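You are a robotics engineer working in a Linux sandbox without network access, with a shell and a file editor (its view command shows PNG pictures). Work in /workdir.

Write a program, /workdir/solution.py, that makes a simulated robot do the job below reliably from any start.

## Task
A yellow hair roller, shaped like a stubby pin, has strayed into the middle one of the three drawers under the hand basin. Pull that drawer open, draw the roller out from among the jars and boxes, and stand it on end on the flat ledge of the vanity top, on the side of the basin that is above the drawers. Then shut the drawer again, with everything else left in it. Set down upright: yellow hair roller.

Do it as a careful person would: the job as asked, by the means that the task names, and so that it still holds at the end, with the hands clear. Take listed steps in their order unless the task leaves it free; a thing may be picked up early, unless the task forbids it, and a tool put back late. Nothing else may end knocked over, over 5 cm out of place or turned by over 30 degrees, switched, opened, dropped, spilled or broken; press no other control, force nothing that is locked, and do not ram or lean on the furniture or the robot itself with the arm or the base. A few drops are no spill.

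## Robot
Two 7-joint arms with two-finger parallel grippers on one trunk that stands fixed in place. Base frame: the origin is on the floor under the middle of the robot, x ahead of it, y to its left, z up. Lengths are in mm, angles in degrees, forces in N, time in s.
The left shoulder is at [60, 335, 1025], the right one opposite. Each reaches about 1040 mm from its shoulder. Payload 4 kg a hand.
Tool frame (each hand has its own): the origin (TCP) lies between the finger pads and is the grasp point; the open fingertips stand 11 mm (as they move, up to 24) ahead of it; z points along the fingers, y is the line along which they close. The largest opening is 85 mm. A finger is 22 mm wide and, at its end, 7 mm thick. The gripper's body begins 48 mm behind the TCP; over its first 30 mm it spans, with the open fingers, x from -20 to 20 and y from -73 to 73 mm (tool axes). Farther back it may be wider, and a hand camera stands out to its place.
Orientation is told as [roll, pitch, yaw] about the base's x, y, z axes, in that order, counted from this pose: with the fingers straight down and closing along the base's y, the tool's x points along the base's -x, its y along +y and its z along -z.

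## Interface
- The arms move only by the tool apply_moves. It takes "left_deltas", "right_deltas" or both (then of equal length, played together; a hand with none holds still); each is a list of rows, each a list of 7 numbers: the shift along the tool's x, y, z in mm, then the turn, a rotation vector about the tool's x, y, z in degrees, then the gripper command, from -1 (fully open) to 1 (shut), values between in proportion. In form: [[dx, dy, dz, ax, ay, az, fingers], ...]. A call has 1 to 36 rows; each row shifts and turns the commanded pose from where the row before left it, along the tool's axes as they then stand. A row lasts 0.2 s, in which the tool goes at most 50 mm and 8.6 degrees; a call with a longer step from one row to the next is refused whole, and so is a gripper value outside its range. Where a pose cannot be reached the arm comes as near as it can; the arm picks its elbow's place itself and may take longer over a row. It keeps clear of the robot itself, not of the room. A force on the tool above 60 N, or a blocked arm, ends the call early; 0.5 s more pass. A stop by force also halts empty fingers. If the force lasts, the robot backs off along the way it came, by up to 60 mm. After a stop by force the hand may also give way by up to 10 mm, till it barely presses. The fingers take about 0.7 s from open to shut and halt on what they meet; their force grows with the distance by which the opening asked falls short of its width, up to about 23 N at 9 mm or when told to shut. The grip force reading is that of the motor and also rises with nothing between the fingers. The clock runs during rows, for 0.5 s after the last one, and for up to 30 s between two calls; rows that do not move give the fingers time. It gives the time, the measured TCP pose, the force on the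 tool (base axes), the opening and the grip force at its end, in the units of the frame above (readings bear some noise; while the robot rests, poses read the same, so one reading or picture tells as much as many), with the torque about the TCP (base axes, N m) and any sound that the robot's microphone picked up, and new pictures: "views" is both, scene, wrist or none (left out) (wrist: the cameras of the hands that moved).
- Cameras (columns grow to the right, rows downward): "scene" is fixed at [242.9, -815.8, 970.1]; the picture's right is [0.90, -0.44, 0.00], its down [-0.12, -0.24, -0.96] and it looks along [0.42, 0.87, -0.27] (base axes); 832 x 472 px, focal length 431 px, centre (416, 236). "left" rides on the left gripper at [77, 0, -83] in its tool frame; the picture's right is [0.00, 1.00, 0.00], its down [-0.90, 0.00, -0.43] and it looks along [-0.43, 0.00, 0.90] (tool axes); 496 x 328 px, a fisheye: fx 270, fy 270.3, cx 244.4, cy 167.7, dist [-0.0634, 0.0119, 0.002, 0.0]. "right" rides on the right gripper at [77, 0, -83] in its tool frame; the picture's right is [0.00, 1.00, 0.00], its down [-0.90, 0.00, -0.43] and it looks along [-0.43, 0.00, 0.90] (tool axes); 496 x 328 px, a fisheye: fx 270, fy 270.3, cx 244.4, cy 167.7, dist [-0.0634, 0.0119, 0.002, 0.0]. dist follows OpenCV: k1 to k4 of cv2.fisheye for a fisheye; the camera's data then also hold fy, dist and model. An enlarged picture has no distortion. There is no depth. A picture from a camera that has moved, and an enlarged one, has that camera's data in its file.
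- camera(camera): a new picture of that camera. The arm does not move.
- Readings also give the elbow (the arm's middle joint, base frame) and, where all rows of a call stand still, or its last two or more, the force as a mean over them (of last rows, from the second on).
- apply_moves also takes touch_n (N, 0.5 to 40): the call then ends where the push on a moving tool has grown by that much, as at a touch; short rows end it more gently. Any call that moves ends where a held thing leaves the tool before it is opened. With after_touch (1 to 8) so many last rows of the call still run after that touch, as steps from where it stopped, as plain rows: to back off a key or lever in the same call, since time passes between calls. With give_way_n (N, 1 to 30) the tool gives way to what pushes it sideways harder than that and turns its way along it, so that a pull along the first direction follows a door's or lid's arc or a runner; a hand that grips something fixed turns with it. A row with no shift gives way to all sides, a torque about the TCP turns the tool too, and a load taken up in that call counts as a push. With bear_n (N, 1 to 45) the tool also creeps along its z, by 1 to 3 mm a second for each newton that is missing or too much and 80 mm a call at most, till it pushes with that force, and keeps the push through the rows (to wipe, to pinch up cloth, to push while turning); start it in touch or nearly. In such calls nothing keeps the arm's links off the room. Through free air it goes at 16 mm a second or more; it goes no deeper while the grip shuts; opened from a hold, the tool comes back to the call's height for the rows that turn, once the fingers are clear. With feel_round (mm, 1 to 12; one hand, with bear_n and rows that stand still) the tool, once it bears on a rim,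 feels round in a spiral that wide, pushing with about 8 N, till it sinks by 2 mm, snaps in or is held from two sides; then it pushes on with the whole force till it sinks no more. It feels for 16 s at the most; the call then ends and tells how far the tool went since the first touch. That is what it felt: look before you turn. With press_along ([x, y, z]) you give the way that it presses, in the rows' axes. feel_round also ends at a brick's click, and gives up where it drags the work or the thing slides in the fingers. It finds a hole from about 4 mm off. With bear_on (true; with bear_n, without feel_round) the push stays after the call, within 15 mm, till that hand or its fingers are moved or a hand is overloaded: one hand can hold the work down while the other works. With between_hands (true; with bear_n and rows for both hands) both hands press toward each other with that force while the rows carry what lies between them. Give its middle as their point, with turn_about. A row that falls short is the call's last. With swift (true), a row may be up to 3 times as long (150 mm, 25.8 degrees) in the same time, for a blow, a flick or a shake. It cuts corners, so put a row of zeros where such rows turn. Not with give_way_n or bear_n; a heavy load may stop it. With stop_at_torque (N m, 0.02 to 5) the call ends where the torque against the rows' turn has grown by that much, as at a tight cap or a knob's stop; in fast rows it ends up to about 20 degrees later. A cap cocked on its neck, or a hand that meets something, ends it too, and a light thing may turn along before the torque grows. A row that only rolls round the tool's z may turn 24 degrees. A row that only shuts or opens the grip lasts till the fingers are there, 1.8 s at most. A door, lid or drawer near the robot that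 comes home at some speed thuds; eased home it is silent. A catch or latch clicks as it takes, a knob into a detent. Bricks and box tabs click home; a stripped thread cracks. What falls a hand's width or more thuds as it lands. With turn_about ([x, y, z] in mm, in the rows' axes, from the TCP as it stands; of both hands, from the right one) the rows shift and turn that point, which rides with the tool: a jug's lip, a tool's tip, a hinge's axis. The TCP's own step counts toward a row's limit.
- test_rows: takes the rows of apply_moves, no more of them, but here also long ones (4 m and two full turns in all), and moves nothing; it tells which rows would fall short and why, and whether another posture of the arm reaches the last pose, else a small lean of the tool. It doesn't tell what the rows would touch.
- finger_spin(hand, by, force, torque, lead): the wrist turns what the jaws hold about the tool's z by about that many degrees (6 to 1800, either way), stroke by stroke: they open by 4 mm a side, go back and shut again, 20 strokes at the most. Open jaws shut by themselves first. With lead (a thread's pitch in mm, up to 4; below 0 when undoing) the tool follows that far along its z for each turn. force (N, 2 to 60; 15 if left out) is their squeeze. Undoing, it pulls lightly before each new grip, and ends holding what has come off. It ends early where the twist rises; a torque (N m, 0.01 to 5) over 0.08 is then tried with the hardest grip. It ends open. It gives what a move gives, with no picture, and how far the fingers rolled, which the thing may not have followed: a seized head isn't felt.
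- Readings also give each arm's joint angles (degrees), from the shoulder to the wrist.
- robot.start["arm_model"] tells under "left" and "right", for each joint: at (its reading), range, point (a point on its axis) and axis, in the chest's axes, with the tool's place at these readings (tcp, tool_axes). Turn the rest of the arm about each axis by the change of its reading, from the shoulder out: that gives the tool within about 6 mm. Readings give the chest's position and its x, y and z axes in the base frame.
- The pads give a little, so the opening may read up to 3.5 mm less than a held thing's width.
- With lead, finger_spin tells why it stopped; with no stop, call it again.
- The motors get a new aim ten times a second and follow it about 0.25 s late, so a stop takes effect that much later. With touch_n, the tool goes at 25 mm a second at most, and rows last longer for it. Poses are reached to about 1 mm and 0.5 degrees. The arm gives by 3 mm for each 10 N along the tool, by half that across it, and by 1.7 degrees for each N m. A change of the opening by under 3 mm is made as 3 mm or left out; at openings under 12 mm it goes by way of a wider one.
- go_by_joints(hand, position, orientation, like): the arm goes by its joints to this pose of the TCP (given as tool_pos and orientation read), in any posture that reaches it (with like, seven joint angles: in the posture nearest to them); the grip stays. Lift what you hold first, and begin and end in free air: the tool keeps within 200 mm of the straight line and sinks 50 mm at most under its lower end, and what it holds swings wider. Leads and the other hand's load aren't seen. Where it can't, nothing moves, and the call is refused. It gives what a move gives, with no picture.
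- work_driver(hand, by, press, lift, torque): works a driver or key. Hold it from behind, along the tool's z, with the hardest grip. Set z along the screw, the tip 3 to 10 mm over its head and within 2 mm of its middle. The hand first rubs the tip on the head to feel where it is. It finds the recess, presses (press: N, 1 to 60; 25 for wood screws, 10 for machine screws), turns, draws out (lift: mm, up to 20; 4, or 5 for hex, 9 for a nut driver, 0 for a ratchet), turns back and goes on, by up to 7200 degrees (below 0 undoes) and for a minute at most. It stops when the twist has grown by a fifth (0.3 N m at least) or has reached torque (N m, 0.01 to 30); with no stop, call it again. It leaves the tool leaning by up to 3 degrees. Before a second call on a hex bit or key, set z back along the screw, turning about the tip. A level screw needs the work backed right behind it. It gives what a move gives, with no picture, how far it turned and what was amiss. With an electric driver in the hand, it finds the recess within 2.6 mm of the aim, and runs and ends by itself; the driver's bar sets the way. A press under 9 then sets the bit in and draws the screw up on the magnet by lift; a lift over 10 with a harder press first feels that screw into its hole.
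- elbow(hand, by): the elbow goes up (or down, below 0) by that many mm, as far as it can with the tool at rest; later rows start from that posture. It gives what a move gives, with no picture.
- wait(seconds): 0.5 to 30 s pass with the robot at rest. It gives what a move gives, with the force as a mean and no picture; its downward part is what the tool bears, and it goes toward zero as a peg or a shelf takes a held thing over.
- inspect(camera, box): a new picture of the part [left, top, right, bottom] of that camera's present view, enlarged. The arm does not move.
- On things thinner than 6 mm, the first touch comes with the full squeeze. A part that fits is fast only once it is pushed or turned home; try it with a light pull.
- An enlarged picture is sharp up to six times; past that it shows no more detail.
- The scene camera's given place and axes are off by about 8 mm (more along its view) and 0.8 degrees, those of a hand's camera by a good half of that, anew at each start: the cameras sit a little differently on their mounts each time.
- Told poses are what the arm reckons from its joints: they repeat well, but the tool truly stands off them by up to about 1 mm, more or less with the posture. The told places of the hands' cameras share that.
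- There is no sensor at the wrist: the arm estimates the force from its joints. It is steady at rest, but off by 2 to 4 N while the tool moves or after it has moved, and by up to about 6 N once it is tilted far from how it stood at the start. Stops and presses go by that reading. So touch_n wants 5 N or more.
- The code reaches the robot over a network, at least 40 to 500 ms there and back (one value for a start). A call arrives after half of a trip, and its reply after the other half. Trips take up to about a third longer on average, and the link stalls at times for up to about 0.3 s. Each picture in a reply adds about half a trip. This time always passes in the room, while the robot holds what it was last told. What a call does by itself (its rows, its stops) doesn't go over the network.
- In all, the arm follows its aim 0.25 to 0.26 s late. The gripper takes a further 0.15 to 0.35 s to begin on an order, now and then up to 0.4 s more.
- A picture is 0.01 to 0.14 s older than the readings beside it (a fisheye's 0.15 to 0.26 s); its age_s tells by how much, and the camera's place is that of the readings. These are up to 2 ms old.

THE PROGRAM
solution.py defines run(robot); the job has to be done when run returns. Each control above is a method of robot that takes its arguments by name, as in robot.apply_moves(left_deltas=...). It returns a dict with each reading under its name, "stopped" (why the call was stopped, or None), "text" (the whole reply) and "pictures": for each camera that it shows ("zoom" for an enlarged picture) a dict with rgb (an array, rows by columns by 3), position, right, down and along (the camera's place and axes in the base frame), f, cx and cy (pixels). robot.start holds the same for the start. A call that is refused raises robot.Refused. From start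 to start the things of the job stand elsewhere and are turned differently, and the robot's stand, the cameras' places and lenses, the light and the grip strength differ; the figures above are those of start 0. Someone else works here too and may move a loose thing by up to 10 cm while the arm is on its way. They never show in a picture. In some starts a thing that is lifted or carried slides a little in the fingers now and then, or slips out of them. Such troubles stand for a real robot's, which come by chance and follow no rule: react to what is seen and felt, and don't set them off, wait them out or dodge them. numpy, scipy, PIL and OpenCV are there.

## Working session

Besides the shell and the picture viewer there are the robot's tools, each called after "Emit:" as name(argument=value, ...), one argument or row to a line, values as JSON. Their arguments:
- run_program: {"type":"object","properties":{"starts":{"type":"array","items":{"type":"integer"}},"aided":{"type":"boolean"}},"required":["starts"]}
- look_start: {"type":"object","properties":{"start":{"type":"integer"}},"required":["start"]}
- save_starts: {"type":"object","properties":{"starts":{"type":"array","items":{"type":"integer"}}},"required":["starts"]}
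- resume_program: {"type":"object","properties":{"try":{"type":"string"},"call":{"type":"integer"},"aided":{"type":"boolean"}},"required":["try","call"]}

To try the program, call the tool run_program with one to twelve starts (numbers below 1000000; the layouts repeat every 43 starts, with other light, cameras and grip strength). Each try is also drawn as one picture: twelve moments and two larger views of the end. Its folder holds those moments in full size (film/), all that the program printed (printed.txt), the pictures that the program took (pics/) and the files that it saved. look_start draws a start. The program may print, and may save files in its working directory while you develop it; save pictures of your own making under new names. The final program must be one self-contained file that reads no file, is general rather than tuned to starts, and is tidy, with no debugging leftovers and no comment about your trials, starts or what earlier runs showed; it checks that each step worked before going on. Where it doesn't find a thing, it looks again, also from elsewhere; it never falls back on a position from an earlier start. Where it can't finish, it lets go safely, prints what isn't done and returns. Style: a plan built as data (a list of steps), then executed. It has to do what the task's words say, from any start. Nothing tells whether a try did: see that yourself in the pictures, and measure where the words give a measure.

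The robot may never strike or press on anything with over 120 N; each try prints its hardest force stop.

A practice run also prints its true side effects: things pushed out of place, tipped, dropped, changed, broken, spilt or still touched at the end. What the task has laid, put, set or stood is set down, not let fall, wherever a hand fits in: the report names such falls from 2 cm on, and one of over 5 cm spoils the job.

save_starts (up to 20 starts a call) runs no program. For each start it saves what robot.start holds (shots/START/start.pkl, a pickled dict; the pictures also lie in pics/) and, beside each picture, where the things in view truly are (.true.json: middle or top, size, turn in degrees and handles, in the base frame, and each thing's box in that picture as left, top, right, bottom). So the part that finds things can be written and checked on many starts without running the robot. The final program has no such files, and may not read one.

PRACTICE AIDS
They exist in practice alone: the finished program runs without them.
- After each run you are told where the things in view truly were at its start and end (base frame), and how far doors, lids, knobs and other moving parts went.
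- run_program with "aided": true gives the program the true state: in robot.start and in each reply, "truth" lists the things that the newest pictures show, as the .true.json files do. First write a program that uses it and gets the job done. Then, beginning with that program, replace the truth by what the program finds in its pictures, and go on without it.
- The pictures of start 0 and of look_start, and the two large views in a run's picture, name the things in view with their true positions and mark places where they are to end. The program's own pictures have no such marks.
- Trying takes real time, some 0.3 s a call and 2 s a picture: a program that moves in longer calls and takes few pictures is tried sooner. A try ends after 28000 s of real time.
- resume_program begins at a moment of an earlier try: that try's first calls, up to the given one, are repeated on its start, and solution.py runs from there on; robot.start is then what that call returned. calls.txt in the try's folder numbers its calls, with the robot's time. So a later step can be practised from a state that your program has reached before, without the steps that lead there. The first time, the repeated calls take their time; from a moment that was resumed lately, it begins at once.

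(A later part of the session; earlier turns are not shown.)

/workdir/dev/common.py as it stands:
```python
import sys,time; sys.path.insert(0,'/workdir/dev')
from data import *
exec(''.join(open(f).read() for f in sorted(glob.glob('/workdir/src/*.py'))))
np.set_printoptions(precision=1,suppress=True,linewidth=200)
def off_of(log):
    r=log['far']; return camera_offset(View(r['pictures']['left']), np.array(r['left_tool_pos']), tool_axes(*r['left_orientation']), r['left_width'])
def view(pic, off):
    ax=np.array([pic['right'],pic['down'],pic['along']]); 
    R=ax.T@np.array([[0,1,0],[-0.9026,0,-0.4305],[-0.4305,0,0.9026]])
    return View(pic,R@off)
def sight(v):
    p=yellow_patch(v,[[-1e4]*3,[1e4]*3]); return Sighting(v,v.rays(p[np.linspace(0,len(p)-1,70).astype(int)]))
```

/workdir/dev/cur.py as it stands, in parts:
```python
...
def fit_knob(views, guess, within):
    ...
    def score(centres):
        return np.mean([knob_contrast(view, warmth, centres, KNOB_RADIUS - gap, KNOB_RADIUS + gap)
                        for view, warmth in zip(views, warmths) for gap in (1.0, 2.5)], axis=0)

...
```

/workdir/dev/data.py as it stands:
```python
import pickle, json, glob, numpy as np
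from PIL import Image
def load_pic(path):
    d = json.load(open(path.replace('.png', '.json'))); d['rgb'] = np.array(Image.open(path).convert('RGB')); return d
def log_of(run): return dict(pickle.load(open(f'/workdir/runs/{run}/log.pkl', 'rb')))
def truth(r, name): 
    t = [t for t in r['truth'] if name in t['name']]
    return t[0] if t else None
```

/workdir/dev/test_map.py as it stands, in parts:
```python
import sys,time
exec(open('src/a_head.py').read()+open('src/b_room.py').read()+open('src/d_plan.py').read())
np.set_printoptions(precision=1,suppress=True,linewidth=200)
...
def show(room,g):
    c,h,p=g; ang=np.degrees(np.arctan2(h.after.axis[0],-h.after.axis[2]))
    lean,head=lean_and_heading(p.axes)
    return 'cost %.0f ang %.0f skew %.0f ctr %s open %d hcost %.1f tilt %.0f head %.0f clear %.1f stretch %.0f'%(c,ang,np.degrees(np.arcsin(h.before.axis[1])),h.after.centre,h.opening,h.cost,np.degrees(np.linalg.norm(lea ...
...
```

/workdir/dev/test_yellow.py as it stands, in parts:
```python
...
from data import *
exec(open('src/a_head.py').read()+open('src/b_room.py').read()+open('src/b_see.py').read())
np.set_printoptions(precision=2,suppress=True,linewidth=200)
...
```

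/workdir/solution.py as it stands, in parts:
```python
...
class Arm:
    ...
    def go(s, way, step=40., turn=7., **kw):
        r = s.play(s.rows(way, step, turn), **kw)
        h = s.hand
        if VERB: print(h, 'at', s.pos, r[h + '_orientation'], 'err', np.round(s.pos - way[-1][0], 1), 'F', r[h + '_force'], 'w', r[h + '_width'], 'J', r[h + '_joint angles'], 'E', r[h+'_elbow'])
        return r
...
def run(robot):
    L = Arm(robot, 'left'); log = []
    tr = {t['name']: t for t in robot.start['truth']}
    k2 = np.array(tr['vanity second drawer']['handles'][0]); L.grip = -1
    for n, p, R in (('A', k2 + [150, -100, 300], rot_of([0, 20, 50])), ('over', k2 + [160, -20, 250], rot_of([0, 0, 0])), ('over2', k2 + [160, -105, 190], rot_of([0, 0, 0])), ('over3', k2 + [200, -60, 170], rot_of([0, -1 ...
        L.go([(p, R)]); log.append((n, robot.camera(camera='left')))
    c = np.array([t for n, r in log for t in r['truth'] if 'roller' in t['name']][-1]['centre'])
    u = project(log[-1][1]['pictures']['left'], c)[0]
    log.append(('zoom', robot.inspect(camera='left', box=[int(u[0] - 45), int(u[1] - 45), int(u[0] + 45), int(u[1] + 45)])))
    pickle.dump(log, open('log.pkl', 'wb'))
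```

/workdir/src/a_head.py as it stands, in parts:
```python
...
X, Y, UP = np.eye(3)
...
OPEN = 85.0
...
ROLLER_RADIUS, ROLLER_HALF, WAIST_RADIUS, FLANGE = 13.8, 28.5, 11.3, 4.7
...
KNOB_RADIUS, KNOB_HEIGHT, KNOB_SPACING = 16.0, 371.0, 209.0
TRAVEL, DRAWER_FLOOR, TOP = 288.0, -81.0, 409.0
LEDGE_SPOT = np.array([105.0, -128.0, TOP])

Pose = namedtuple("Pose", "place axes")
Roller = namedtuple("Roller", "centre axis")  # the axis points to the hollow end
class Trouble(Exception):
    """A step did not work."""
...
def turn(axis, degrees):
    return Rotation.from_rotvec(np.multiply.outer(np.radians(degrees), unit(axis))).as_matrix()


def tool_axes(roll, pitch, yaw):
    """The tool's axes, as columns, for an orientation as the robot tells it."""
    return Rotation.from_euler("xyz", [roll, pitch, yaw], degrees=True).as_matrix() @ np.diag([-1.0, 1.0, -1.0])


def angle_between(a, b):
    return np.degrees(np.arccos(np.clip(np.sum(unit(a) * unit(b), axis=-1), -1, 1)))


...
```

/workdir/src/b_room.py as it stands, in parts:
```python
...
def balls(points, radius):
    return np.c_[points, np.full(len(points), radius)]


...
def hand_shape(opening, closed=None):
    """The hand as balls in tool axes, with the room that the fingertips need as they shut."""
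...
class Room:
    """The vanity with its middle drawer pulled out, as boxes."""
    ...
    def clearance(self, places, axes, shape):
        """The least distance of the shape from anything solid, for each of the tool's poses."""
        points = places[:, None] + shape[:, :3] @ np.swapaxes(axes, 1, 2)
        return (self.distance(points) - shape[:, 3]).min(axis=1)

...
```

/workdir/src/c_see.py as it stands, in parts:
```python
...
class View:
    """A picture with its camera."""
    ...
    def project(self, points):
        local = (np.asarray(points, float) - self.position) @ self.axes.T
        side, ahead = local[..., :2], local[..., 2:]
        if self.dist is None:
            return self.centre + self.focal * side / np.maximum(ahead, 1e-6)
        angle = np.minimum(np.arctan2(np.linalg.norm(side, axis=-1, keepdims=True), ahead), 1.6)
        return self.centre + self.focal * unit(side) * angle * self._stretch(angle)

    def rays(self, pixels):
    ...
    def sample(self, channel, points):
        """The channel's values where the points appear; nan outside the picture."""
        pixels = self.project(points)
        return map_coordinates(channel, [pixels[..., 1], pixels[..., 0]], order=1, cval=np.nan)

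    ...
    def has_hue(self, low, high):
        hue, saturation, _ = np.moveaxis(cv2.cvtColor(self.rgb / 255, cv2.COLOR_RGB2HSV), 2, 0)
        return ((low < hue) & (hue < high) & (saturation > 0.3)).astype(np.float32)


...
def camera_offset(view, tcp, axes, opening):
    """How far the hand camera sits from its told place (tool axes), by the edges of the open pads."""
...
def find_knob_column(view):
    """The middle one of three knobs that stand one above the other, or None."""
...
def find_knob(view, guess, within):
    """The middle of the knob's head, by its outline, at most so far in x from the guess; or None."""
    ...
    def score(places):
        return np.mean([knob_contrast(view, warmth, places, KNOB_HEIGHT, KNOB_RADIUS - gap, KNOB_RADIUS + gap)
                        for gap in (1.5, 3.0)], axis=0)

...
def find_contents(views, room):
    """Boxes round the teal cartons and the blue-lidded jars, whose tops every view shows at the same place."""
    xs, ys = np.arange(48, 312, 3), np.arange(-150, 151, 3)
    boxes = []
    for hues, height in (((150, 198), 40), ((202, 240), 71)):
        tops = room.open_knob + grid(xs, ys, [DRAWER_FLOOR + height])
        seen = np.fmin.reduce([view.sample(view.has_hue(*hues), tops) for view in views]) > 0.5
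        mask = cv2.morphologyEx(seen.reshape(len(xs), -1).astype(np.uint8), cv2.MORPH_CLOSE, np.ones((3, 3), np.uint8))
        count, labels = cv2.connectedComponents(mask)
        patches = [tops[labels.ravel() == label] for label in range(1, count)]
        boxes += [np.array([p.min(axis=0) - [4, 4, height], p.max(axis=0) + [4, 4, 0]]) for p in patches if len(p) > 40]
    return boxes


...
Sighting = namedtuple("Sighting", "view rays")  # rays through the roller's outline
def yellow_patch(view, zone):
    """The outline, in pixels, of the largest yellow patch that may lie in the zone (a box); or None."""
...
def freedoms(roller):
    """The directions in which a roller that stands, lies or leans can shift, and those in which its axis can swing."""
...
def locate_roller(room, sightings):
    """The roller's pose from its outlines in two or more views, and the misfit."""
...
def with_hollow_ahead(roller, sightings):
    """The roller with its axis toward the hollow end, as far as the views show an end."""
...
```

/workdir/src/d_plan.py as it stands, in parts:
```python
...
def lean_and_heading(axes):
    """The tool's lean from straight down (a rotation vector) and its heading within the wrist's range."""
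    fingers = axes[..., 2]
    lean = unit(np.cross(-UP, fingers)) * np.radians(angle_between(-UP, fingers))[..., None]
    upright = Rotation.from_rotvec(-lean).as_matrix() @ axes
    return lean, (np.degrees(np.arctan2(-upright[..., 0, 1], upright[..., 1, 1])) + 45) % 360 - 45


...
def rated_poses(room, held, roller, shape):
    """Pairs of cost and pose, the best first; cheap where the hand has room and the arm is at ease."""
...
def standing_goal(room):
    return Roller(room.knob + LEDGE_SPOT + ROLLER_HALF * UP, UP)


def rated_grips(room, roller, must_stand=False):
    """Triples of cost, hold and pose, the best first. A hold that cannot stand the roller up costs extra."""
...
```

```bash
cd /workdir; python3 - <<'E'
s=open('src/c_see.py').read()
s=s.replace("seen = np.fmin.reduce([view.sample(view.has_hue(*hues), tops) for view in views]) > 0.5",
"shown = np.array([view.sample(view.has_hue(*hues), tops) for view in views])\n        seen = np.nansum(shown, axis=0) > 0.55 * np.isfinite(shown).sum(axis=0)")
s=s.replace("whose tops every view shows at the same place","whose tops most views show at the same place")
open('src/c_see.py','w').write(s)
s=open('src/d_plan.py').read()
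s+='''def rated_releases(room, held, shape):
    """Pairs of pose and goal for setting the roller down: standing on the ledge, else lying where a better grip can be had."""
    goal = standing_goal(room)
    yield from ((pose, goal) for _, pose in rated_poses(room, held, goal, shape))
    goals = [Roller(spot + ROLLER_RADIUS * UP, axis) for axis in turn(UP, np.arange(0, 360, 20)) @ X
             for spot in (room.knob + LEDGE_SPOT, room.open_knob + DRAWER_SPOT)]
    options = [(*poses[0], goal) for goal in goals if (poses := rated_poses(room, held, goal, shape))]
    for _, pose, goal in sorted(options, key=lambda option: option[0]):
        if rated_grips(room, goal, must_stand=True):
            yield pose, goal


# ---------------------------------------------------------------- planning ways

def shifted(pose, by):
    return Pose(pose.place + by, pose.axes)


def backed_off(pose, distance=70.0):
    return shifted(pose, -distance * pose.axes[:, 2])


def raised_to(pose, z):
    return shifted(pose, max(z - pose.place[2], 0) * UP)


def blend(a, b, share):
    """The pose that share of the way from a to b; the wrist turns within its range."""
    (lean_a, heading_a), (lean_b, heading_b) = lean_and_heading(a.axes), lean_and_heading(b.axes)
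    lean = Rotation.from_rotvec(lean_a + share * (lean_b - lean_a)).as_matrix()
    return Pose(a.place + share * (b.place - a.place), lean @ tool_axes(0, 0, heading_a + share * (heading_b - heading_a)))


def swing_between(a, b):
    """No less than the angle through which the tool turns from a to b."""
    (lean_a, heading_a), (lean_b, heading_b) = lean_and_heading(a.axes), lean_and_heading(b.axes)
    return np.degrees(np.linalg.norm(lean_b - lean_a)) + abs(heading_b - heading_a)


def subdivide(way, step, swing):
    """The way as poses that lie at most a step and a swing apart."""
    poses = [way[0]]
    for a, b in zip(way, way[1:]):
        count = int(np.ceil(max(np.linalg.norm(b.place - a.place) / step, swing_between(a, b) / swing) - 1e-6))
        poses += [blend(a, b, (i + 1) / count) for i in range(count)]
    return poses


def possible_ways(room, start, goal):
    """Ways from start to goal. Between drawer and top they rise over the drawer, so that nothing can fall to the floor."""
    front, back = sorted((start, goal), key=lambda pose: pose.place[0])
    if front.place[0] < room.knob[0] - 30 < back.place[0]:
        for rise, shares in itertools.product((65, 130), ((0, 0), (0, 0.5), (0, 1), (0.5, 0.5), (0.5, 1), (1, 1))):
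            ends = raised_to(front, room.knob[2] + 150), raised_to(back, room.knob[2] + TOP + rise)
            shaft = [Pose(np.r_[(room.open_knob + DRAWER_SPOT)[:2], end.place[2]], blend(front, back, share).axes)
                     for end, share in zip(ends, shares)]
            way = [front, ends[0], *shaft, ends[1], back]
            yield way if front is start else way[::-1]
    else:
        yield [start, goal]
        for z in max(start.place[2], goal.place[2]) + np.array([0, 60, 130]):
            yield [start, raised_to(start, z), raised_to(goal, z), goal]


def clear_ways(room, start, goal, shape):
    """The ways on which the shape touches nothing, the shortest and roomiest first."""
    rated = []
    for way in possible_ways(room, start, goal):
        places, axes = map(np.array, zip(*subdivide(way, 12, 3)))
        clear = room.clearance(places, axes, shape)
        if clear.min() > min(6, clear[0] - 0.5, clear[-1] - 0.5):
            rated.append((np.sum(1 + 20 * np.exp(-np.maximum(clear, 0) / 6)), way[1:]))
    return [way for _, way in sorted(rated, key=lambda pair: pair[0])]


'''
open('src/d_plan.py','w').write(s)
s=open('src/a_head.py').read()
s=s.replace("LEDGE_SPOT = np.array([105.0, -128.0, TOP])\n","LEDGE_SPOT = np.array([105.0, -128.0, TOP])\nDRAWER_SPOT = np.array([165.0, -90.0, DRAWER_FLOOR])\n")
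open('src/a_head.py','w').write(s)
E
cat > src/e_hand.py <<'E'
# ---------------------------------------------------------------- driving a hand

class Hand:
    """One arm with its gripper and camera. A move that does not end as asked raises Trouble."""

    def __init__(self, robot, side):
        self.robot, self.side, self.reading = robot, side, robot.start
        self.asked_opening = OPEN
        self.camera_offset = None

    @property
    def pose(self):
        return Pose(np.array(self.reading[f"{self.side}_tool_pos"], float), tool_axes(*self.reading[f"{self.side}_orientation"]))

    @property
    def opening(self):
        return float(np.clip(self.reading[f"{self.side}_width"], 0, OPEN))

    def is_holding(self):
        return self.asked_opening == 0 and self.opening > 12

    def _rows(self, poses):
        grip = np.interp(self.asked_opening, [0, 1, OPEN], [1, 0.99, -1])
        rows = [[*a.axes.T @ (b.place - a.place), *Rotation.from_matrix(a.axes.T @ b.axes).as_rotvec(degrees=True), grip]
                for a, b in zip(poses, poses[1:])]
        return {f"{self.side}_deltas": np.array(rows).tolist()}

    def can_follow(self, way):
        poses = subdivide([self.pose, *way], 150, 30)
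        return len(poses) < 2 or "fall short" not in self.robot.test_rows(**self._rows(poses[:37]))["text"]

    def move(self, *way, step=40.0, within=4.0, **options):
        """Go through the poses. Tells whether a touch, if touch_n asked for that, ended the move."""
        poses = subdivide([self.pose, *way], step, 7.0)[1:]
        for first in range(0, len(poses), 36):
            part = poses[first:first + 36]
            self.reading = self.robot.apply_moves(**self._rows([self.pose, *part]), **options)
            stopped = self.reading["stopped"]
            if stopped and "as much as was asked" in stopped:
                return True
            if stopped:
                raise Trouble(stopped)
            if np.linalg.norm(self.pose.place - part[-1].place) > within:
                raise Trouble("the hand did not get to its goal")
        return False

    def go_by_joints(self, place, orientation, like):
        self.reading = self.robot.go_by_joints(hand=self.side, position=place, orientation=orientation, like=like)
        if self.reading["stopped"]:
            raise Trouble(self.reading["stopped"])

    def fingers(self, opening):
        if opening != self.asked_opening:
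            self.asked_opening = opening
            self.reading = self.robot.apply_moves(**self._rows([self.pose, self.pose]))

    def _view(self, picture):
        return View(picture, 0.0 if self.camera_offset is None else self.pose.axes @ self.camera_offset)

    def look(self):
        return self._view(self.robot.camera(camera=self.side)["pictures"][self.side])

    def sight_roller(self, view, zone):
        """A sharp outline of the roller, if the view shows all of it in the zone; else None."""
        pixels = yellow_patch(view, zone)
        size = np.array(view.rgb.shape[1::-1])
        if pixels is None or pixels.min() < 2 or np.any(pixels.max(axis=0) > size - 3):
            return None
        middle, half = (pixels.min(axis=0) + pixels.max(axis=0)) / 2, max(0.7 * np.ptp(pixels, axis=0).max(), 42)
        box = np.clip([middle - half, middle + half], 0, size).astype(int).ravel().tolist()
        zoom = self._view(self.robot.inspect(camera=self.side, box=box)["pictures"]["zoom"])
        pixels = yellow_patch(zoom, zone)
        return None if pixels is None else Sighting(zoom, zoom.rays(pixels[np.linspace(0, len(pixels) - 1, 70).astype(int)]))


E
cat > src/f_steps.py <<'E'
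# ---------------------------------------------------------------- the job

PARKED = np.array([400.0, -420.0, 1030.0])
# Poses from which the drawer fronts are seen, and a posture that keeps the elbow clear of the trunk.
SURVEYS = [([420, 60, 760], [0, -25, 0]), ([400, 160, 720], [0, -30, -10]), ([400, -40, 720], [0, -30, 10])]
SURVEY_POSTURE = [15, 45, -25, 120, 130, 25, 40]
AT_KNOB, KNOB_OPENING = tool_axes(0, -35, 0), 56.0

# Where the roller may be: a zone, and the hand's places and orientations for looking there, all from the knob.
Area = namedtuple("Area", "zone looks views_wanted")
IN_DRAWER = Area([[40, -160, DRAWER_FLOOR], [340, 160, 30]],
                 [([170, 70, 230], [0, 0, 0]), ([150, -60, 250], [0, 0, 0]), ([190, -60, 230], [0, 25, 90]),
                  ([130, 40, 230], [0, 10, 90]), ([110, -90, 250], [0, 15, 150])], 3)
ON_TOP = Area([[0, -215, TOP - 130], [430, 560, TOP + 60]],
              [([60, -100, TOP + 150], [0, 35, 150]), ([0, -20, TOP + 120], [0, 55, 150]),
               ([120, 120, TOP + 150], [0, 35, 180]), ([60, 60, TOP + 130], [0, 50, 190])], 2)


class Job:
    """What is known so far."""

    def __init__(self, robot):
        self.robot, self.hand = robot, Hand(robot, "left")
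        self.room = None
        self.knob = None  # where the middle drawer's knob was last
        self.roller = None  # where the roller was last seen
        self.held = None  # the roller in tool axes, while it is in the hand
        self.goal = None  # where it is being carried
        self.on_knob = False


def hand_with_load(job):
    shape = hand_shape(max(job.hand.opening, 12.0))
    if job.held is None:
        return shape
    line = job.held.centre + np.linspace(-1, 1, 5)[:, None] * (ROLLER_HALF - 9) * job.held.axis
    return np.vstack([shape, balls(line, ROLLER_RADIUS)])


def try_travel(job, goal, then=(), shape=None):
    """Go to the goal by a clear way, if the arm can follow that and the poses that come then."""
    shape = hand_with_load(job) if shape is None else shape
    for way in clear_ways(job.room, job.hand.pose, goal, shape)[:3]:
        if job.hand.can_follow([*way, *then]):
            job.hand.move(*way, step=40 if job.held is None else 28)
            return True
    return False


def clear_the_way(job):
    other = Hand(job.robot, "right")
    other.move(Pose(PARKED, other.pose.axes), within=30)


def find_drawer(job):
    for place, orientation in SURVEYS:
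        job.hand.go_by_joints(place, orientation, SURVEY_POSTURE)
        job.knob = find_knob_column(job.hand.look())
        if job.knob is not None:
            return
    raise Trouble("the drawers' knobs are not in sight")


def poses_before_knob(knob):
    """A far and a near pose for looking at the knob. Close to the trunk, the hand comes more from above."""
    far = Pose(np.array([max(knob[0] - 145, 350), knob[1], knob[2] + 190]), tool_axes(0, np.interp(knob[0], [450, 600], [-20, -35]), 0))
    return far, Pose(knob + [-20, 0, 60], tool_axes(0, -25, 0))


def look_at_knob(job, within):
    hand = job.hand
    hand.fingers(OPEN)
    if hand.camera_offset is None:
        hand.camera_offset = camera_offset(hand.look(), *hand.pose, hand.opening)
    knob = find_knob(hand.look(), job.knob, within)
    if knob is None:
        raise Trouble("the knob is not in sight")
    job.knob = knob


def take_knob(job):
    hand = job.hand
    hand.move(poses_before_knob(job.knob)[0])
    look_at_knob(job, 60)
    hand.move(poses_before_knob(job.knob)[1])
    look_at_knob(job, 24)
    hand.fingers(KNOB_OPENING)
    job.on_knob = True
    hand.move(Pose(job.knob - X, AT_KNOB), step=15)
    hand.fingers(0)
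    if not 24 < hand.opening < 37:
        raise Trouble("the fingers missed the knob")
    job.room = job.room or Room(job.knob)


def slide_drawer(job, x, **options):
    """Move the knob to this x. Tells whether the drawer came to a stop."""
    hand = job.hand
    try:
        touched = hand.move(shifted(hand.pose, (x - job.knob[0]) * X), within=15, **options)
    finally:
        job.knob = hand.pose.place * [1, 1, 0] + [1, 0, KNOB_HEIGHT]
    if hand.opening < 22:
        raise Trouble("the knob slipped out of the fingers")
    return touched


def leave_knob(job):
    job.hand.fingers(KNOB_OPENING)
    job.hand.move(poses_before_knob(job.knob)[1], step=20)
    job.on_knob = False


def pull_drawer(job):
    end = job.room.open_knob[0]
    slide_drawer(job, end + 6, step=15, give_way_n=5)
    slide_drawer(job, end - 12, step=3, touch_n=10)
    job.room = Room(np.r_[job.room.knob[0], job.knob[1:]])
    leave_knob(job)
    look_at_knob(job, 40)
    if abs(job.knob[0] - end) > 9:
        raise Trouble("the drawer is not fully open")
    job.hand.move(poses_before_knob(job.knob)[0])


def search(job, area, origin):
    """Look over the area; gives the views and the sightings of the roller."""
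    views, sightings = [], []
    for place, orientation in area.looks:
        if len(sightings) < area.views_wanted and try_travel(job, Pose(origin + place, tool_axes(*orientation))):
            job.hand.fingers(OPEN)
            views.append(job.hand.look())
            sightings += filter(None, [job.hand.sight_roller(views[-1], origin + np.array(area.zone))])
    return views, sightings


def find_roller(job):
    room = job.room
    areas = [(IN_DRAWER, room.open_knob), (ON_TOP, room.knob)]
    for area, origin in areas if job.hand.pose.place[0] < room.knob[0] - 30 else areas[::-1]:
        views, sightings = search(job, area, origin)
        if area is IN_DRAWER and views:
            room.contents = find_contents(views, room)
        if len(sightings) > 1:
            job.roller, misfit = locate_roller(room, sightings)
            if misfit > 0.8:
                raise Trouble("the views of the roller do not agree")
            return
    raise Trouble("the roller is not in sight")


def sight_near(job, roller):
    sighting = job.hand.sight_roller(job.hand.look(), [roller.centre - 35, roller.centre + 35])
    if sighting is None:
        raise Trouble("the roller is not where it was")
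    return sighting


def hover_over_roller(job):
    """Bring the hand before the roller, ready for the best grip that the arm can reach."""
    refused = []
    for _, hold, pose in rated_grips(job.room, job.roller):
        if len(refused) < 20 and all(swing_between(pose, other) > 12 for other in refused):
            if try_travel(job, backed_off(pose), then=[pose]):
                job.hand.fingers(hold.opening)
                return hold, pose
            refused.append(pose)
    raise Trouble("there is no room to grasp the roller")


def grasp_roller(job):
    hand = job.hand
    for _ in range(3):
        hold, pose = hover_over_roller(job)
        before = job.roller
        job.roller, misfit = fit_roller([sight_near(job, before)], before, *freedoms(before), stiffness=0.1)
        shift = job.roller.centre - before.centre
        if misfit > 0.8 or np.linalg.norm(shift) > 12:
            raise Trouble("the roller has moved")
        if np.linalg.norm(shift) < 2.5 and angle_between(before.axis, job.roller.axis) < 5:
            break
    pose = shifted(pose, shift)
    hand.move(backed_off(pose, 55))
    hand.move(pose, step=4, touch_n=8)
    if np.linalg.norm(hand.pose.place - pose.place) < 4:
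        hand.fingers(0)
    if abs(hand.opening + 1 - hold.width) > 4:
        hand.fingers(hold.opening)
        hand.move(backed_off(hand.pose), step=15)
        raise Trouble("the fingers did not get round the roller")
    job.held = hold.after
    hand.move(shifted(hand.pose, 35 * UP), step=15)


def look_at_load(job):
    """See how the roller now lies in the fingers; gives its pose in the room."""
    place, axes = job.hand.pose
    guess = Roller(place + axes @ job.held.centre, axes @ job.held.axis)
    sightings = [sight_near(job, guess)]
    roller, misfit = fit_roller(sightings, guess, axes.T[::2], np.cross(axes[:, 1], guess.axis), stiffness=0.1)
    if misfit < 1.2:
        roller = with_hollow_ahead(roller, sightings)
        job.held = Roller(axes.T @ (roller.centre - place), axes.T @ roller.axis)
    return roller if misfit < 1.2 else guess


def release_opening(job):
    return min(job.hand.opening + 26, OPEN)


def carry_roller(job):
    look_at_load(job)
    shape = hand_shape(release_opening(job), job.hand.opening)
    for pose, goal in itertools.islice(rated_releases(job.room, job.held, shape), 25):
        if try_travel(job, shifted(pose, 35 * UP), then=[pose]):
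            job.goal = goal
            return
    raise Trouble("there is no way to carry the roller")


def set_down(job):
    """Lower the roller till it is felt and seen to rest, then let go."""
    hand, touches = job.hand, 0
    while True:
        roller = look_at_load(job)
        if angle_between(roller.axis, job.goal.axis) > 10:
            raise Trouble("the roller has turned in the fingers")
        gap = roller.centre[2] - job.goal.centre[2]
        if touches > 2 or touches > 0 and gap < 5:
            break
        if not hand.move(shifted(hand.pose, -(gap + 12) * UP), step=3, touch_n=6):
            raise Trouble("the roller met nothing to rest on")
        touches += 1
    release_roller(job)


def release_roller(job):
    job.hand.fingers(release_opening(job))
    job.held = None
    job.hand.move(backed_off(job.hand.pose), step=15)


def check_roller(job):
    find_roller(job)
    goal = standing_goal(job.room)
    if angle_between(job.roller.axis, UP) > 8 or np.linalg.norm(job.roller.centre - goal.centre) > 35:
        raise Trouble("the roller does not stand on the ledge yet")


def return_to_drawer(job):
    place, orientation = SURVEYS[0]
    if not try_travel(job, Pose(np.array(place, float), tool_axes(*orientation))):
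        raise Trouble("there is no way back to the drawer")
    job.hand.go_by_joints(place, orientation, SURVEY_POSTURE)


def push_drawer(job):
    home = job.room.knob[0]
    slide_drawer(job, home - 22, step=15, give_way_n=5)
    for _ in range(2):  # the first push may end at the catch
        slide_drawer(job, home + 12, step=1.5, touch_n=12)
    leave_knob(job)
    look_at_knob(job, 40)
    if job.knob[0] < home - 4:
        raise Trouble("the drawer is not shut")


def withdraw(job):
    job.hand.move(poses_before_knob(job.knob)[0])


def let_go(job):
    """Leave the hand empty and free, with whatever it held at rest."""
    hand = job.hand
    if job.on_knob:
        leave_knob(job)
    elif job.held is not None and hand.is_holding():
        hand.move(Pose(np.r_[hand.pose.place[:2], job.room.knob[2] + DRAWER_FLOOR], hand.pose.axes), step=5, touch_n=7)
        release_roller(job)
    job.held = None


Step = namedtuple("Step", "name action on_trouble")
PLAN = [
    Step("move the right hand aside", clear_the_way, "move the right hand aside"),
    Step("find the middle drawer", find_drawer, "find the middle drawer"),
    Step("take its knob", take_knob, "take its knob"),
    Step("pull the drawer open", pull_drawer, "take its knob"),
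    Step("find the roller", find_roller, "find the roller"),
    Step("grasp the roller", grasp_roller, "find the roller"),
    Step("carry it to the ledge", carry_roller, "find the roller"),
    Step("set it down", set_down, "find the roller"),
    Step("check that it stands", check_roller, "grasp the roller"),
    Step("return to the drawer", return_to_drawer, "return to the drawer"),
    Step("take the knob again", take_knob, "take the knob again"),
    Step("push the drawer shut", push_drawer, "take the knob again"),
    Step("withdraw the hand", withdraw, "withdraw the hand"),
]
TRIES_PER_STEP = 5


def attempt(name, action, job):
    try:
        action(job)
        return True
    except (Trouble, job.robot.Refused) as trouble:
        print(f"Could not {name}: {trouble}.")
        return False


def run(robot):
    job, names = Job(robot), [step.name for step in PLAN]
    failures, index = dict.fromkeys(names, 0), 0
    while index < len(PLAN):
        step = PLAN[index]
        if attempt(step.name, step.action, job):
            index += 1
            continue
        attempt("let go", let_go, job)
        failures[step.name] += 1
        index = names.index(step.on_trouble)
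        if failures[step.name] == TRIES_PER_STEP:
            print("Not done:", "; ".join(names[index:]))
            return
    print("The roller stands on the ledge and the drawer is shut.")
E
cat > dev/shim.py <<'E'


# ======== development shim
import time as _time, json as _json
np.set_printoptions(precision=1, suppress=True, linewidth=200)
_truth = {}
def _note(*a):
    open('notes.txt', 'a').write(' '.join(map(str, a)) + '\n')
class _Spy:
    def __init__(s, robot): s._r = robot; s.start = robot.start; s.Refused = robot.Refused; s._see(robot.start); s.n = 0
    def _see(s, r):
        for t in r.get('truth') or []: _truth[t['name']] = t
    def __getattr__(s, name):
        def call(**kw):
            r = getattr(s._r, name)(**kw); s._see(r); s.n += 1
            if name in ('apply_moves', 'go_by_joints'):
                odd = [l for l in r['text'].split('\n') if any(w in l for w in ('reach', 'heard', 'leant'))]
                _note('   ', s.n, name[:5], len(kw.get('left_deltas', [])), 't', r['clock'], r['left_tool_pos'], r['left_orientation'], 'F', r['left_force'], 'w', r['left_width'], 'J', np.round(r['left_joint angles']).astype(int), r['stopped'] or '', *odd)
            if name == 'test_rows' and 'short' in r['text']: _note('   ', s.n, 'test', r['text'][:200].replace('\n', ' '))
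            return r
        return call
def _rs(r): return 'c%s a%s' % (r.centre, np.round(r.axis * 100).astype(int))
def _tr():
    t = _truth.get('yellow hair roller'); return t and (t['centre'], 'tilt', t['tilt'], 'yaw', t['yaw'])
def _wrap(name, show):
    f = globals()[name]
    def g(*a, **k):
        t = _time.process_time(); r = f(*a, **k); _note('  ', name, show(r, *a), 'cpu %.1f' % (_time.process_time() - t)); return r
    globals()[name] = g
_wrap('locate_roller', lambda r, room, s: (_rs(r[0]), 'rel', (r[0].centre - room.open_knob).round().tolist(), 'misfit %.2f' % r[1], len(s), 'TRUE', _tr()))
_wrap('look_at_load', lambda r, job: (_rs(r), 'held', _rs(job.held), 'TRUE', _tr()))
_wrap('look_at_knob', lambda r, job, w: (job.knob, job.hand.camera_offset, 'TRUE', _truth.get('vanity second drawer', {}).get('handles')))
_wrap('find_contents', lambda r, v, room: [(b - room.open_knob)[:, :2].T.ravel().astype(int).tolist() for b in r])
_wrap('hover_over_roller', lambda r, job: ('hold', _rs(r[0].before), 'open %.0f cost %.1f' % (r[0].opening, r[0].cost), 'clear', job.room.clearance(r[1].place[None], r[1].axes[None], hand_shape(r[0].opening, r[0].width))))
_fit = fit_roller
def fit_roller(s, g, *a, **k):
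    r = _fit(s, g, *a, **k)
    if k.get('stiffness'): _note('   fit', _rs(r[0]), 'shift', r[0].centre - g.centre, 'misfit %.2f' % r[1], 'TRUE', _tr())
    return r
_attempt = attempt
def attempt(name, action, job):
    _note('STEP', name); ok = _attempt(name, action, job)
    if not ok: _note('FAILED')
    return ok
_run = run
def run(robot): _run(_Spy(robot))
E
cat > build.sh <<'E'
#!/bin/bash
cd /workdir; cat src/*.py "$@" > solution.py; python3 -c "import ast;ast.parse(open('solution.py').read())"; wc -l solution.py
E
chmod +x build.sh; ./build.sh dev/shim.py
```

```text
978 solution.py
```

Emit:
run_program(
  starts=[2],
  aided=true,
)

```text
start 2: the program ran to its end; ended at 35 s after 26 calls; force stops 0; side effects: none; picture: runs/014_start2/film.png
truly, at the start (base frame, mm): vanity second drawer middle [813.0, 57.0, 344.0], slid to 0.0 (shut 0.0, open 288.0); vanity top top [881.0, -73.0, 780.0], turned -90.0 degrees
truly, at the end (base frame, mm): vanity second drawer middle [525.0, 57.0, 344.0], slid to 288.0 (shut 0.0, open 288.0); vanity top top [881.0, -73.0, 780.0], turned -90.0 degrees; cotton buds middle [451.0, 58.0, 310.0], turned -90.0 degrees; lid middle [456.0, 159.0, 354.0], turned -54.0 degrees; cold cream middle [456.0, 159.0, 324.0], turned -54.0 degrees; cotton buds middle [524.0, 56.0, 310.0], turned -87.0 degrees; lid middle [540.0, 161.0, 354.0], turned -53.0 degrees; cold cream middle [540.0, 161.0, 324.0], turned -53.0 degrees; cotton buds middle [596.0, 55.0, 310.0], turned -88.0 degrees; sticking plasters middle [702.0, 60.0, 340.0], turned -90.0 degrees; sticking plasters middle [702.0, -40.0, 340.0], turned -90.0 degrees; sticking plasters middle [702.0, 160.0, 340.0], turned -90.0 degrees
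truly, parts that move: vanity second drawer slides from 0 (shut) to 288 (open) mm: 0 at the start, 0 to 288 on the way, 288 at the end; vanity top drawer slides from 0 (shut) to 288 (open) mm: 0 at the start, 0 to 0 on the way, 0 at the end; vanity door turns from 0 (shut) to 92 (open) degrees: 0 at the start, 0 to 0 on the way, 0 at the end; vanity lowest drawer slides from 0 (shut) to 288 (open) mm: 0 at the start, 0 to 0 on the way, 0 at the end
Could not pull the drawer open: the hand did not get to its goal.
Could not let go: the hand did not get to its goal.
Could not take its knob: the hand did not get to its goal.
Could not let go: the hand did not get to its goal.
Could not take its knob: the hand did not get to its goal.
Could not let go: the hand did not get to its goal.
Could not take its knob: the hand did not get to its goal.
Could not let go: the hand did not get to its goal.
Could not take its knob: the hand did not get to its goal.
Could not let go: the hand did not get to its goal.
Could not take its knob: the hand did not get to its goal.
Could not let go: the hand did not get to its goal.
Not done: take its knob; pull the drawer open; find the roller; grasp the roller; carry it to the ledge; set it down; check that it stands; return to the drawer; take the knob again; push the drawer shut; withdraw the hand
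```

```bash
cd /workdir; head -22 runs/014_start2/notes.txt | cut -c1-330
```

```text
STEP move the right hand aside
    1 apply 0 t 1.6 [563.2, 275.9, 962.6] [-0.3, 0.2, 0.4] F [-0.2, -1.0, -0.5] w 85.1 J [-18  37 -42  80  25  73 154] 
STEP find the middle drawer
    2 go_by 0 t 8.0 [420.0, 60.2, 760.2] [0.0, -25.3, 0.2] F [-0.9, 0.2, 0.6] w 85.1 J [ 27  46 -32 124  97  41  41] 
STEP take its knob
    4 apply 6 t 10.3 [499.0, 58.3, 560.1] [0.2, -34.5, -0.3] F [-2.0, -1.6, -0.7] w 85.1 J [ 28  80 -22 109 133  55  17] 
   look_at_knob (array([645.1,  61.4, 371. ]), array([0.9, 4.2, 0. ]), 'TRUE', [[648.0, 57.0, 371.0]]) cpu 0.2
    7 apply 5 t 12.6 [624.5, 61.0, 431.6] [-0.3, -25.3, 0.2] F [-1.5, -0.7, -0.1] w 85.1 J [ 26  92 -10  72 113  21  47] 
   look_at_knob (array([647.3,  59.4, 371. ]), array([0.9, 4.2, 0. ]), 'TRUE', [[648.0, 57.0, 371.0]]) cpu 0.0
    9 apply 1 t 14.0 [625.8, 61.0, 431.6] [-0.3, -25.4, 0.2] F [-1.6, -0.7, -0.3] w 56.3 J [ 26  92 -10  72 112  21  47] 
    10 apply 5 t 15.6 [646.0, 59.3, 371.3] [0.4, -34.6, -0.2] F [-0.9, -0.6, -2.3] w 56.3 J [ 27 104 -12  61 128  30  34] 
    11 apply 1 t 17.0 [645.3, 59.9, 370.8] [0.4, -35.1, -0.1] F [-0.5, 0.0, -2.5] w 31.1 J [ 27 104 -12  62 129  31  33] 
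STEP pull the drawer open
    12 apply 19 t 21.4 [368.5, 59.3, 371.1] [1.1, -35.0, 0.4] F [4.4, 1.0, 0.4] w 31.1 J [ 42 109 -22  94 138  67   2] 
    13 apply 8 t 23.7 [357.5, 59.2, 371.0] [1.5, -35.0, 0.3] F [-0.1, -1.3, 0.2] w 31.1 J [ 43 110 -23  94 137  68   2] stopped in row 8 (left hand): the force on the tool changed by as much as was asked; the commanded pose now lies on the row's line, as far along as the tool got
    14 apply 1 t 24.9 [357.7, 58.2, 370.1] [1.6, -34.3, 0.2] F [-0.9, -2.2, -1.5] w 55.7 J [ 43 109 -23  94 137  67   2] 
    15 apply 4 t 25.9 [352.3, 59.2, 388.3] [1.3, -31.5, -0.1] F [-1.9, -0.9, -1.7] w 55.7 J [ 41 106 -23  99 138  65   3]  left hand out of reach, approached as far as the arm can: row 2 (row 2: the arm would meet the robot's body; short by 13.0 mm and 2.0 degrees)
FAILED
STEP let go
    16 apply 3 t 26.7 [351.3, 58.9, 388.2] [1.3, -31.5, -0.2] F [-1.8, -1.0, -1.9] w 55.7 J [ 41 106 -23  99 137  65   3]  left hand out of reach, approached as far as the arm can: row 1 (row 1: the arm would meet the robot's body; short by 15.0 mm and 2.0 degrees)
FAILED
STEP take its knob
```

```bash
cd /workdir; sed -n 12,17p runs/014_start2/calls.txt | cut -c1-150; cat > dev/t7.py <<'E'

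def run(robot):
    h = Hand(robot, 'left'); h.asked_opening = 56
    k = h.pose.place; print(k, robot.start['left_elbow'])
    def t(name, way):
        r = robot.test_rows(**h._rows(subdivide([h.pose, *way], 20, 5)[:37]))['text']
        print(name, r[:170].replace('\n', ' '))
    P = lambda d, *o: Pose(k + d, tool_axes(*o))
    t('a', [P([-20, 0, 60], 0, -25, 0)])
    t('b', [P([-10, 0, 60], 0, -22, 0)])
    t('c', [P([-6, 0, 25], 0, -27, 0), P([-15, 0, 60], 0, -20, 0), P([-10, 0, 190], 0, -15, 0)])
    t('d', [P([-6, 0, 25], 0, -27, 0), P([-15, 0, 60], 0, -20, 0), P([-10, 0, 190], 0, -20, 0)])
    for ro in (-15, -30, 15):
        Q = lambda d, p: Pose(k + turn(X, ro) @ d, turn(X, ro) @ tool_axes(0, p, 0))
        t('roll%d' % ro, [Q([0, 0, 0], -35), Q([-35, 0, 50], -35), Q([-35, 0, 190], -25)])
E
./build.sh dev/t7.py
```

```text
12 21.4 s apply_moves
13 23.7 s apply_moves
14 24.9 s apply_moves
15 25.9 s apply_moves
16 26.7 s apply_moves
17 27.5 s apply_moves
947 solution.py
```

Emit:
resume_program(
  try="014_start2",
  call=14,
)

```text
start 2: the program ran to its end; ended at 26 s after 7 calls; force stops 0; side effects: none; picture: runs/015_start2/film.png
truly, at the start (base frame, mm): vanity second drawer middle [813.0, 57.0, 344.0], slid to 0.0 (shut 0.0, open 288.0); vanity top top [881.0, -73.0, 780.0], turned -90.0 degrees
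truly, at the end (base frame, mm): vanity second drawer middle [525.0, 57.0, 344.0], slid to 288.0 (shut 0.0, open 288.0); vanity top top [881.0, -73.0, 780.0], turned -90.0 degrees; cotton buds middle [451.0, 58.0, 310.0], turned -90.0 degrees; lid middle [456.0, 159.0, 354.0], turned -54.0 degrees; cold cream middle [456.0, 159.0, 324.0], turned -54.0 degrees; cotton buds middle [524.0, 56.0, 310.0], turned -87.0 degrees; lid middle [540.0, 161.0, 354.0], turned -53.0 degrees; cold cream middle [540.0, 161.0, 324.0], turned -53.0 degrees; cotton buds middle [596.0, 55.0, 310.0], turned -88.0 degrees; sticking plasters middle [702.0, 60.0, 340.0], turned -90.0 degrees; sticking plasters middle [702.0, -40.0, 340.0], turned -90.0 degrees; sticking plasters middle [702.0, 160.0, 340.0], turned -90.0 degrees
truly, parts that move: vanity second drawer slides from 0 (shut) to 288 (open) mm: 0 at the start, 0 to 288 on the way, 288 at the end; vanity top drawer slides from 0 (shut) to 288 (open) mm: 0 at the start, 0 to 0 on the way, 0 at the end; vanity door turns from 0 (shut) to 92 (open) degrees: 0 at the start, 0 to 0 on the way, 0 at the end; vanity lowest drawer slides from 0 (shut) to 288 (open) mm: 0 at the start, 0 to 0 on the way, 0 at the end
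[357.5  58.3 370.1] [355.1, 63.0, 889.0]
a left hand would fall short: row 2, 3, 4 (row 2: the arm would meet the robot's body; short by 13.0 mm and 2.0 degrees; another posture of the arm reaches the last pose)
b every row is in reach
c every row is in reach
d every row is in reach
roll-15 left hand would fall short: row 6, 7, 8, 9, 10, 11, 12, 13, 14, 15 (row 6: the arm would meet the robot's body; short by 15.0 mm and 0.0 degrees; another posture of the a
roll-30 left hand would fall short: row 11, 12, 13, 14, 15, 16, 17, 18, 19 (row 11: the arm would meet the robot's body; short by 15.0 mm and 0.0 degrees; another posture of the 
roll15 left hand would fall short: row 6, 7, 8, 9, 10, 11, 12, 13, 14, 15 (row 6: the arm would meet the robot's body; short by 10.0 mm and 0.0 degrees; another posture of the a
```

```bash
cd /workdir; cat > dev/test_k3.py <<'E'
from common import *
from PIL import Image
ims=[]
for run in ['009_start2','009_start6','009_start7','008_start0','009_start3']:
    log=log_of(run); off=off_of(log); k=np.array(truth(log['near'],'second drawer')['handles'][0])
    r=log['near']; off2=camera_offset(View(r['pictures']['left']), np.array(r['left_tool_pos']), tool_axes(*r['left_orientation']), r['left_width'])
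    v=view(log['nearzoom']['pictures']['zoom'],off); f=find_knob(view(r['pictures']['left'],off),k,20); fz=find_knob(v,k,20)
    print(run,off,off2,f-k,fz-k)
    im=v.rgb.clip(0,255).astype(np.uint8).copy(); ring=turn(X,np.arange(0,360,15))@Y
    for c,col in((k,(0,255,0)),(fz,(255,0,0))):
        for p in v.project(c+16*ring): cv2.circle(im,tuple(int(round(a)) for a in p),1,col,-1)
    c=v.project(k).astype(int); ims.append(cv2.resize(im[c[1]-90:c[1]+110,c[0]-100:c[0]+100],(340,340)))
Image.fromarray(np.hstack(ims)).save('/tmp/m.png')
E
python3 dev/test_k3.py
```

```text
009_start2 [ 1.6  4.5 -0.5] [ 1.5  4.2 -0.4] [-2.4  3.1  0. ] [-1.3  3.5  0. ]
009_start6 [ 8.8 -1.6 -5.7] [ 8.8 -1.8 -5.9] [ 3.7 -0.8  0. ] [ 2.3 -0.   0. ]
009_start7 [-0.4 -1.5  1.3] [ 0.1 -1.3  1.4] [-1.1 -2.7  0. ] [-1.2 -1.   0. ]
008_start0 [-2.9  0.2 -4.1] [-2.5  0.5 -3.9] [ 1.8 -2.2  0. ] [-1.8 -0.8  0. ]
009_start3 [ 1.8 -1.4 -9.6] [ 2.  -1.5 -9.4] [ 1.4 -2.   0. ] [-1.7 -0.4  0. ]
```

View /tmp/m.png

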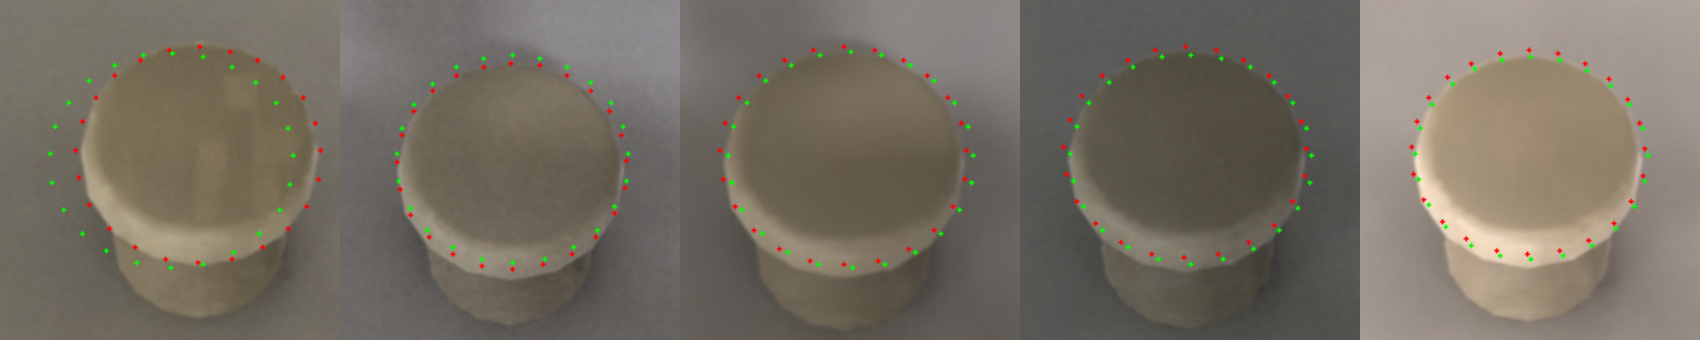

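```bash
cd /workdir; python3 - <<'E'
def sub(f,a,b):
    s=open(f).read(); assert s.count(a)==1,(f,a,s.count(a)); open(f,'w').write(s.replace(a,b))
sub('src/c_see.py',"for gap in (1.5, 3.0)","for gap in (1.0, 2.5)")
sub('src/e_hand.py','''    def sight_roller(''','''    def zoom(self, view, middle, half):
        """An enlargement of the square of pixels round the middle."""
        size = view.rgb.shape[1::-1]
        box = np.clip([middle - half, middle + half], 0, size).astype(int).ravel().tolist()
        return self._view(self.robot.inspect(camera=self.side, box=box)["pictures"]["zoom"])

    def sight_roller(''')
sub('src/e_hand.py','''        middle, half = (pixels.min(axis=0) + pixels.max(axis=0)) / 2, max(0.7 * np.ptp(pixels, axis=0).max(), 42)
        box = np.clip([middle - half, middle + half], 0, size).astype(int).ravel().tolist()
        zoom = self._view(self.robot.inspect(camera=self.side, box=box)["pictures"]["zoom"])
''','''        zoom = self.zoom(view, (pixels.min(axis=0) + pixels.max(axis=0)) / 2, max(0.7 * np.ptp(pixels, axis=0).max(), 42))
''')
sub('src/f_steps.py',"tool_axes(0, -35, 0), 56.0","tool_axes(0, -30, 0), 56.0")
sub('src/f_steps.py',"Pose(knob + [-20, 0, 60], tool_axes(0, -25, 0))","Pose(knob + [-12, 0, 55], tool_axes(0, -22, 0))")
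sub('src/f_steps.py','''    if hand.camera_offset is None:
        hand.camera_offset = camera_offset(hand.look(), *hand.pose, hand.opening)
    knob = find_knob(hand.look(), job.knob, within)
    if knob is None:
''','''    if hand.camera_offset is None:
        hand.camera_offset = camera_offset(hand.look(), *hand.pose, hand.opening)
    view = hand.look()
    knob = find_knob(view, job.knob, within)
    if knob is not None:
        knob = find_knob(hand.zoom(view, view.project(knob), 70), knob, 10)
    if knob is None:
''')
E
cat > dev/sub.py <<'E'
def sub(f,a,b):
    f='/workdir/src/'+f if '/' not in f else f
    s=open(f).read(); assert s.count(a)==1,(f,a,s.count(a)); open(f,'w').write(s.replace(a,b))
E
./build.sh dev/shim.py
```

```text
985 solution.py
```

Emit:
run_program(
  starts=[2],
  aided=true,
)

```text
start 2: the program ran to its end; ended at 132 s after 99 calls; force stops 0; side effects: none; picture: runs/016_start2/film.png
truly, at the start (base frame, mm): vanity second drawer middle [813.0, 57.0, 344.0], slid to 0.0 (shut 0.0, open 288.0); vanity top top [881.0, -73.0, 780.0], turned -90.0 degrees
truly, at the end (base frame, mm): vanity second drawer middle [813.0, 57.0, 344.0], slid to 0.0 (shut 0.0, open 288.0); yellow hair roller middle [751.0, -70.0, 808.0], turned -158.0 degrees; vanity top top [881.0, -73.0, 780.0], turned -90.0 degrees; vanity top drawer middle [802.0, 57.0, 541.0], slid to 0.0 (shut 0.0, open 288.0); vanity door middle [682.0, 409.0, 372.0], turned to 0.0 degrees (shut 0.0, open 92.0)
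truly, parts that move: vanity second drawer slides from 0 (shut) to 288 (open) mm: 0 at the start, 0 to 288 on the way, 0 at the end; vanity top drawer slides from 0 (shut) to 288 (open) mm: 0 at the start, 0 to 0 on the way, 0 at the end; vanity door turns from 0 (shut) to 92 (open) degrees: 0 at the start, 0 to 0 on the way, 0 at the end; vanity lowest drawer slides from 0 (shut) to 288 (open) mm: 0 at the start, 0 to 0 on the way, 0 at the end; basin mixer lever turns from 0 (shut) to 26 (open) degrees: -0 at the start, -0 to -0 on the way, -0 at the end
Could not push the drawer shut: the hand did not get to its goal.
The roller stands on the ledge and the drawer is shut.
```

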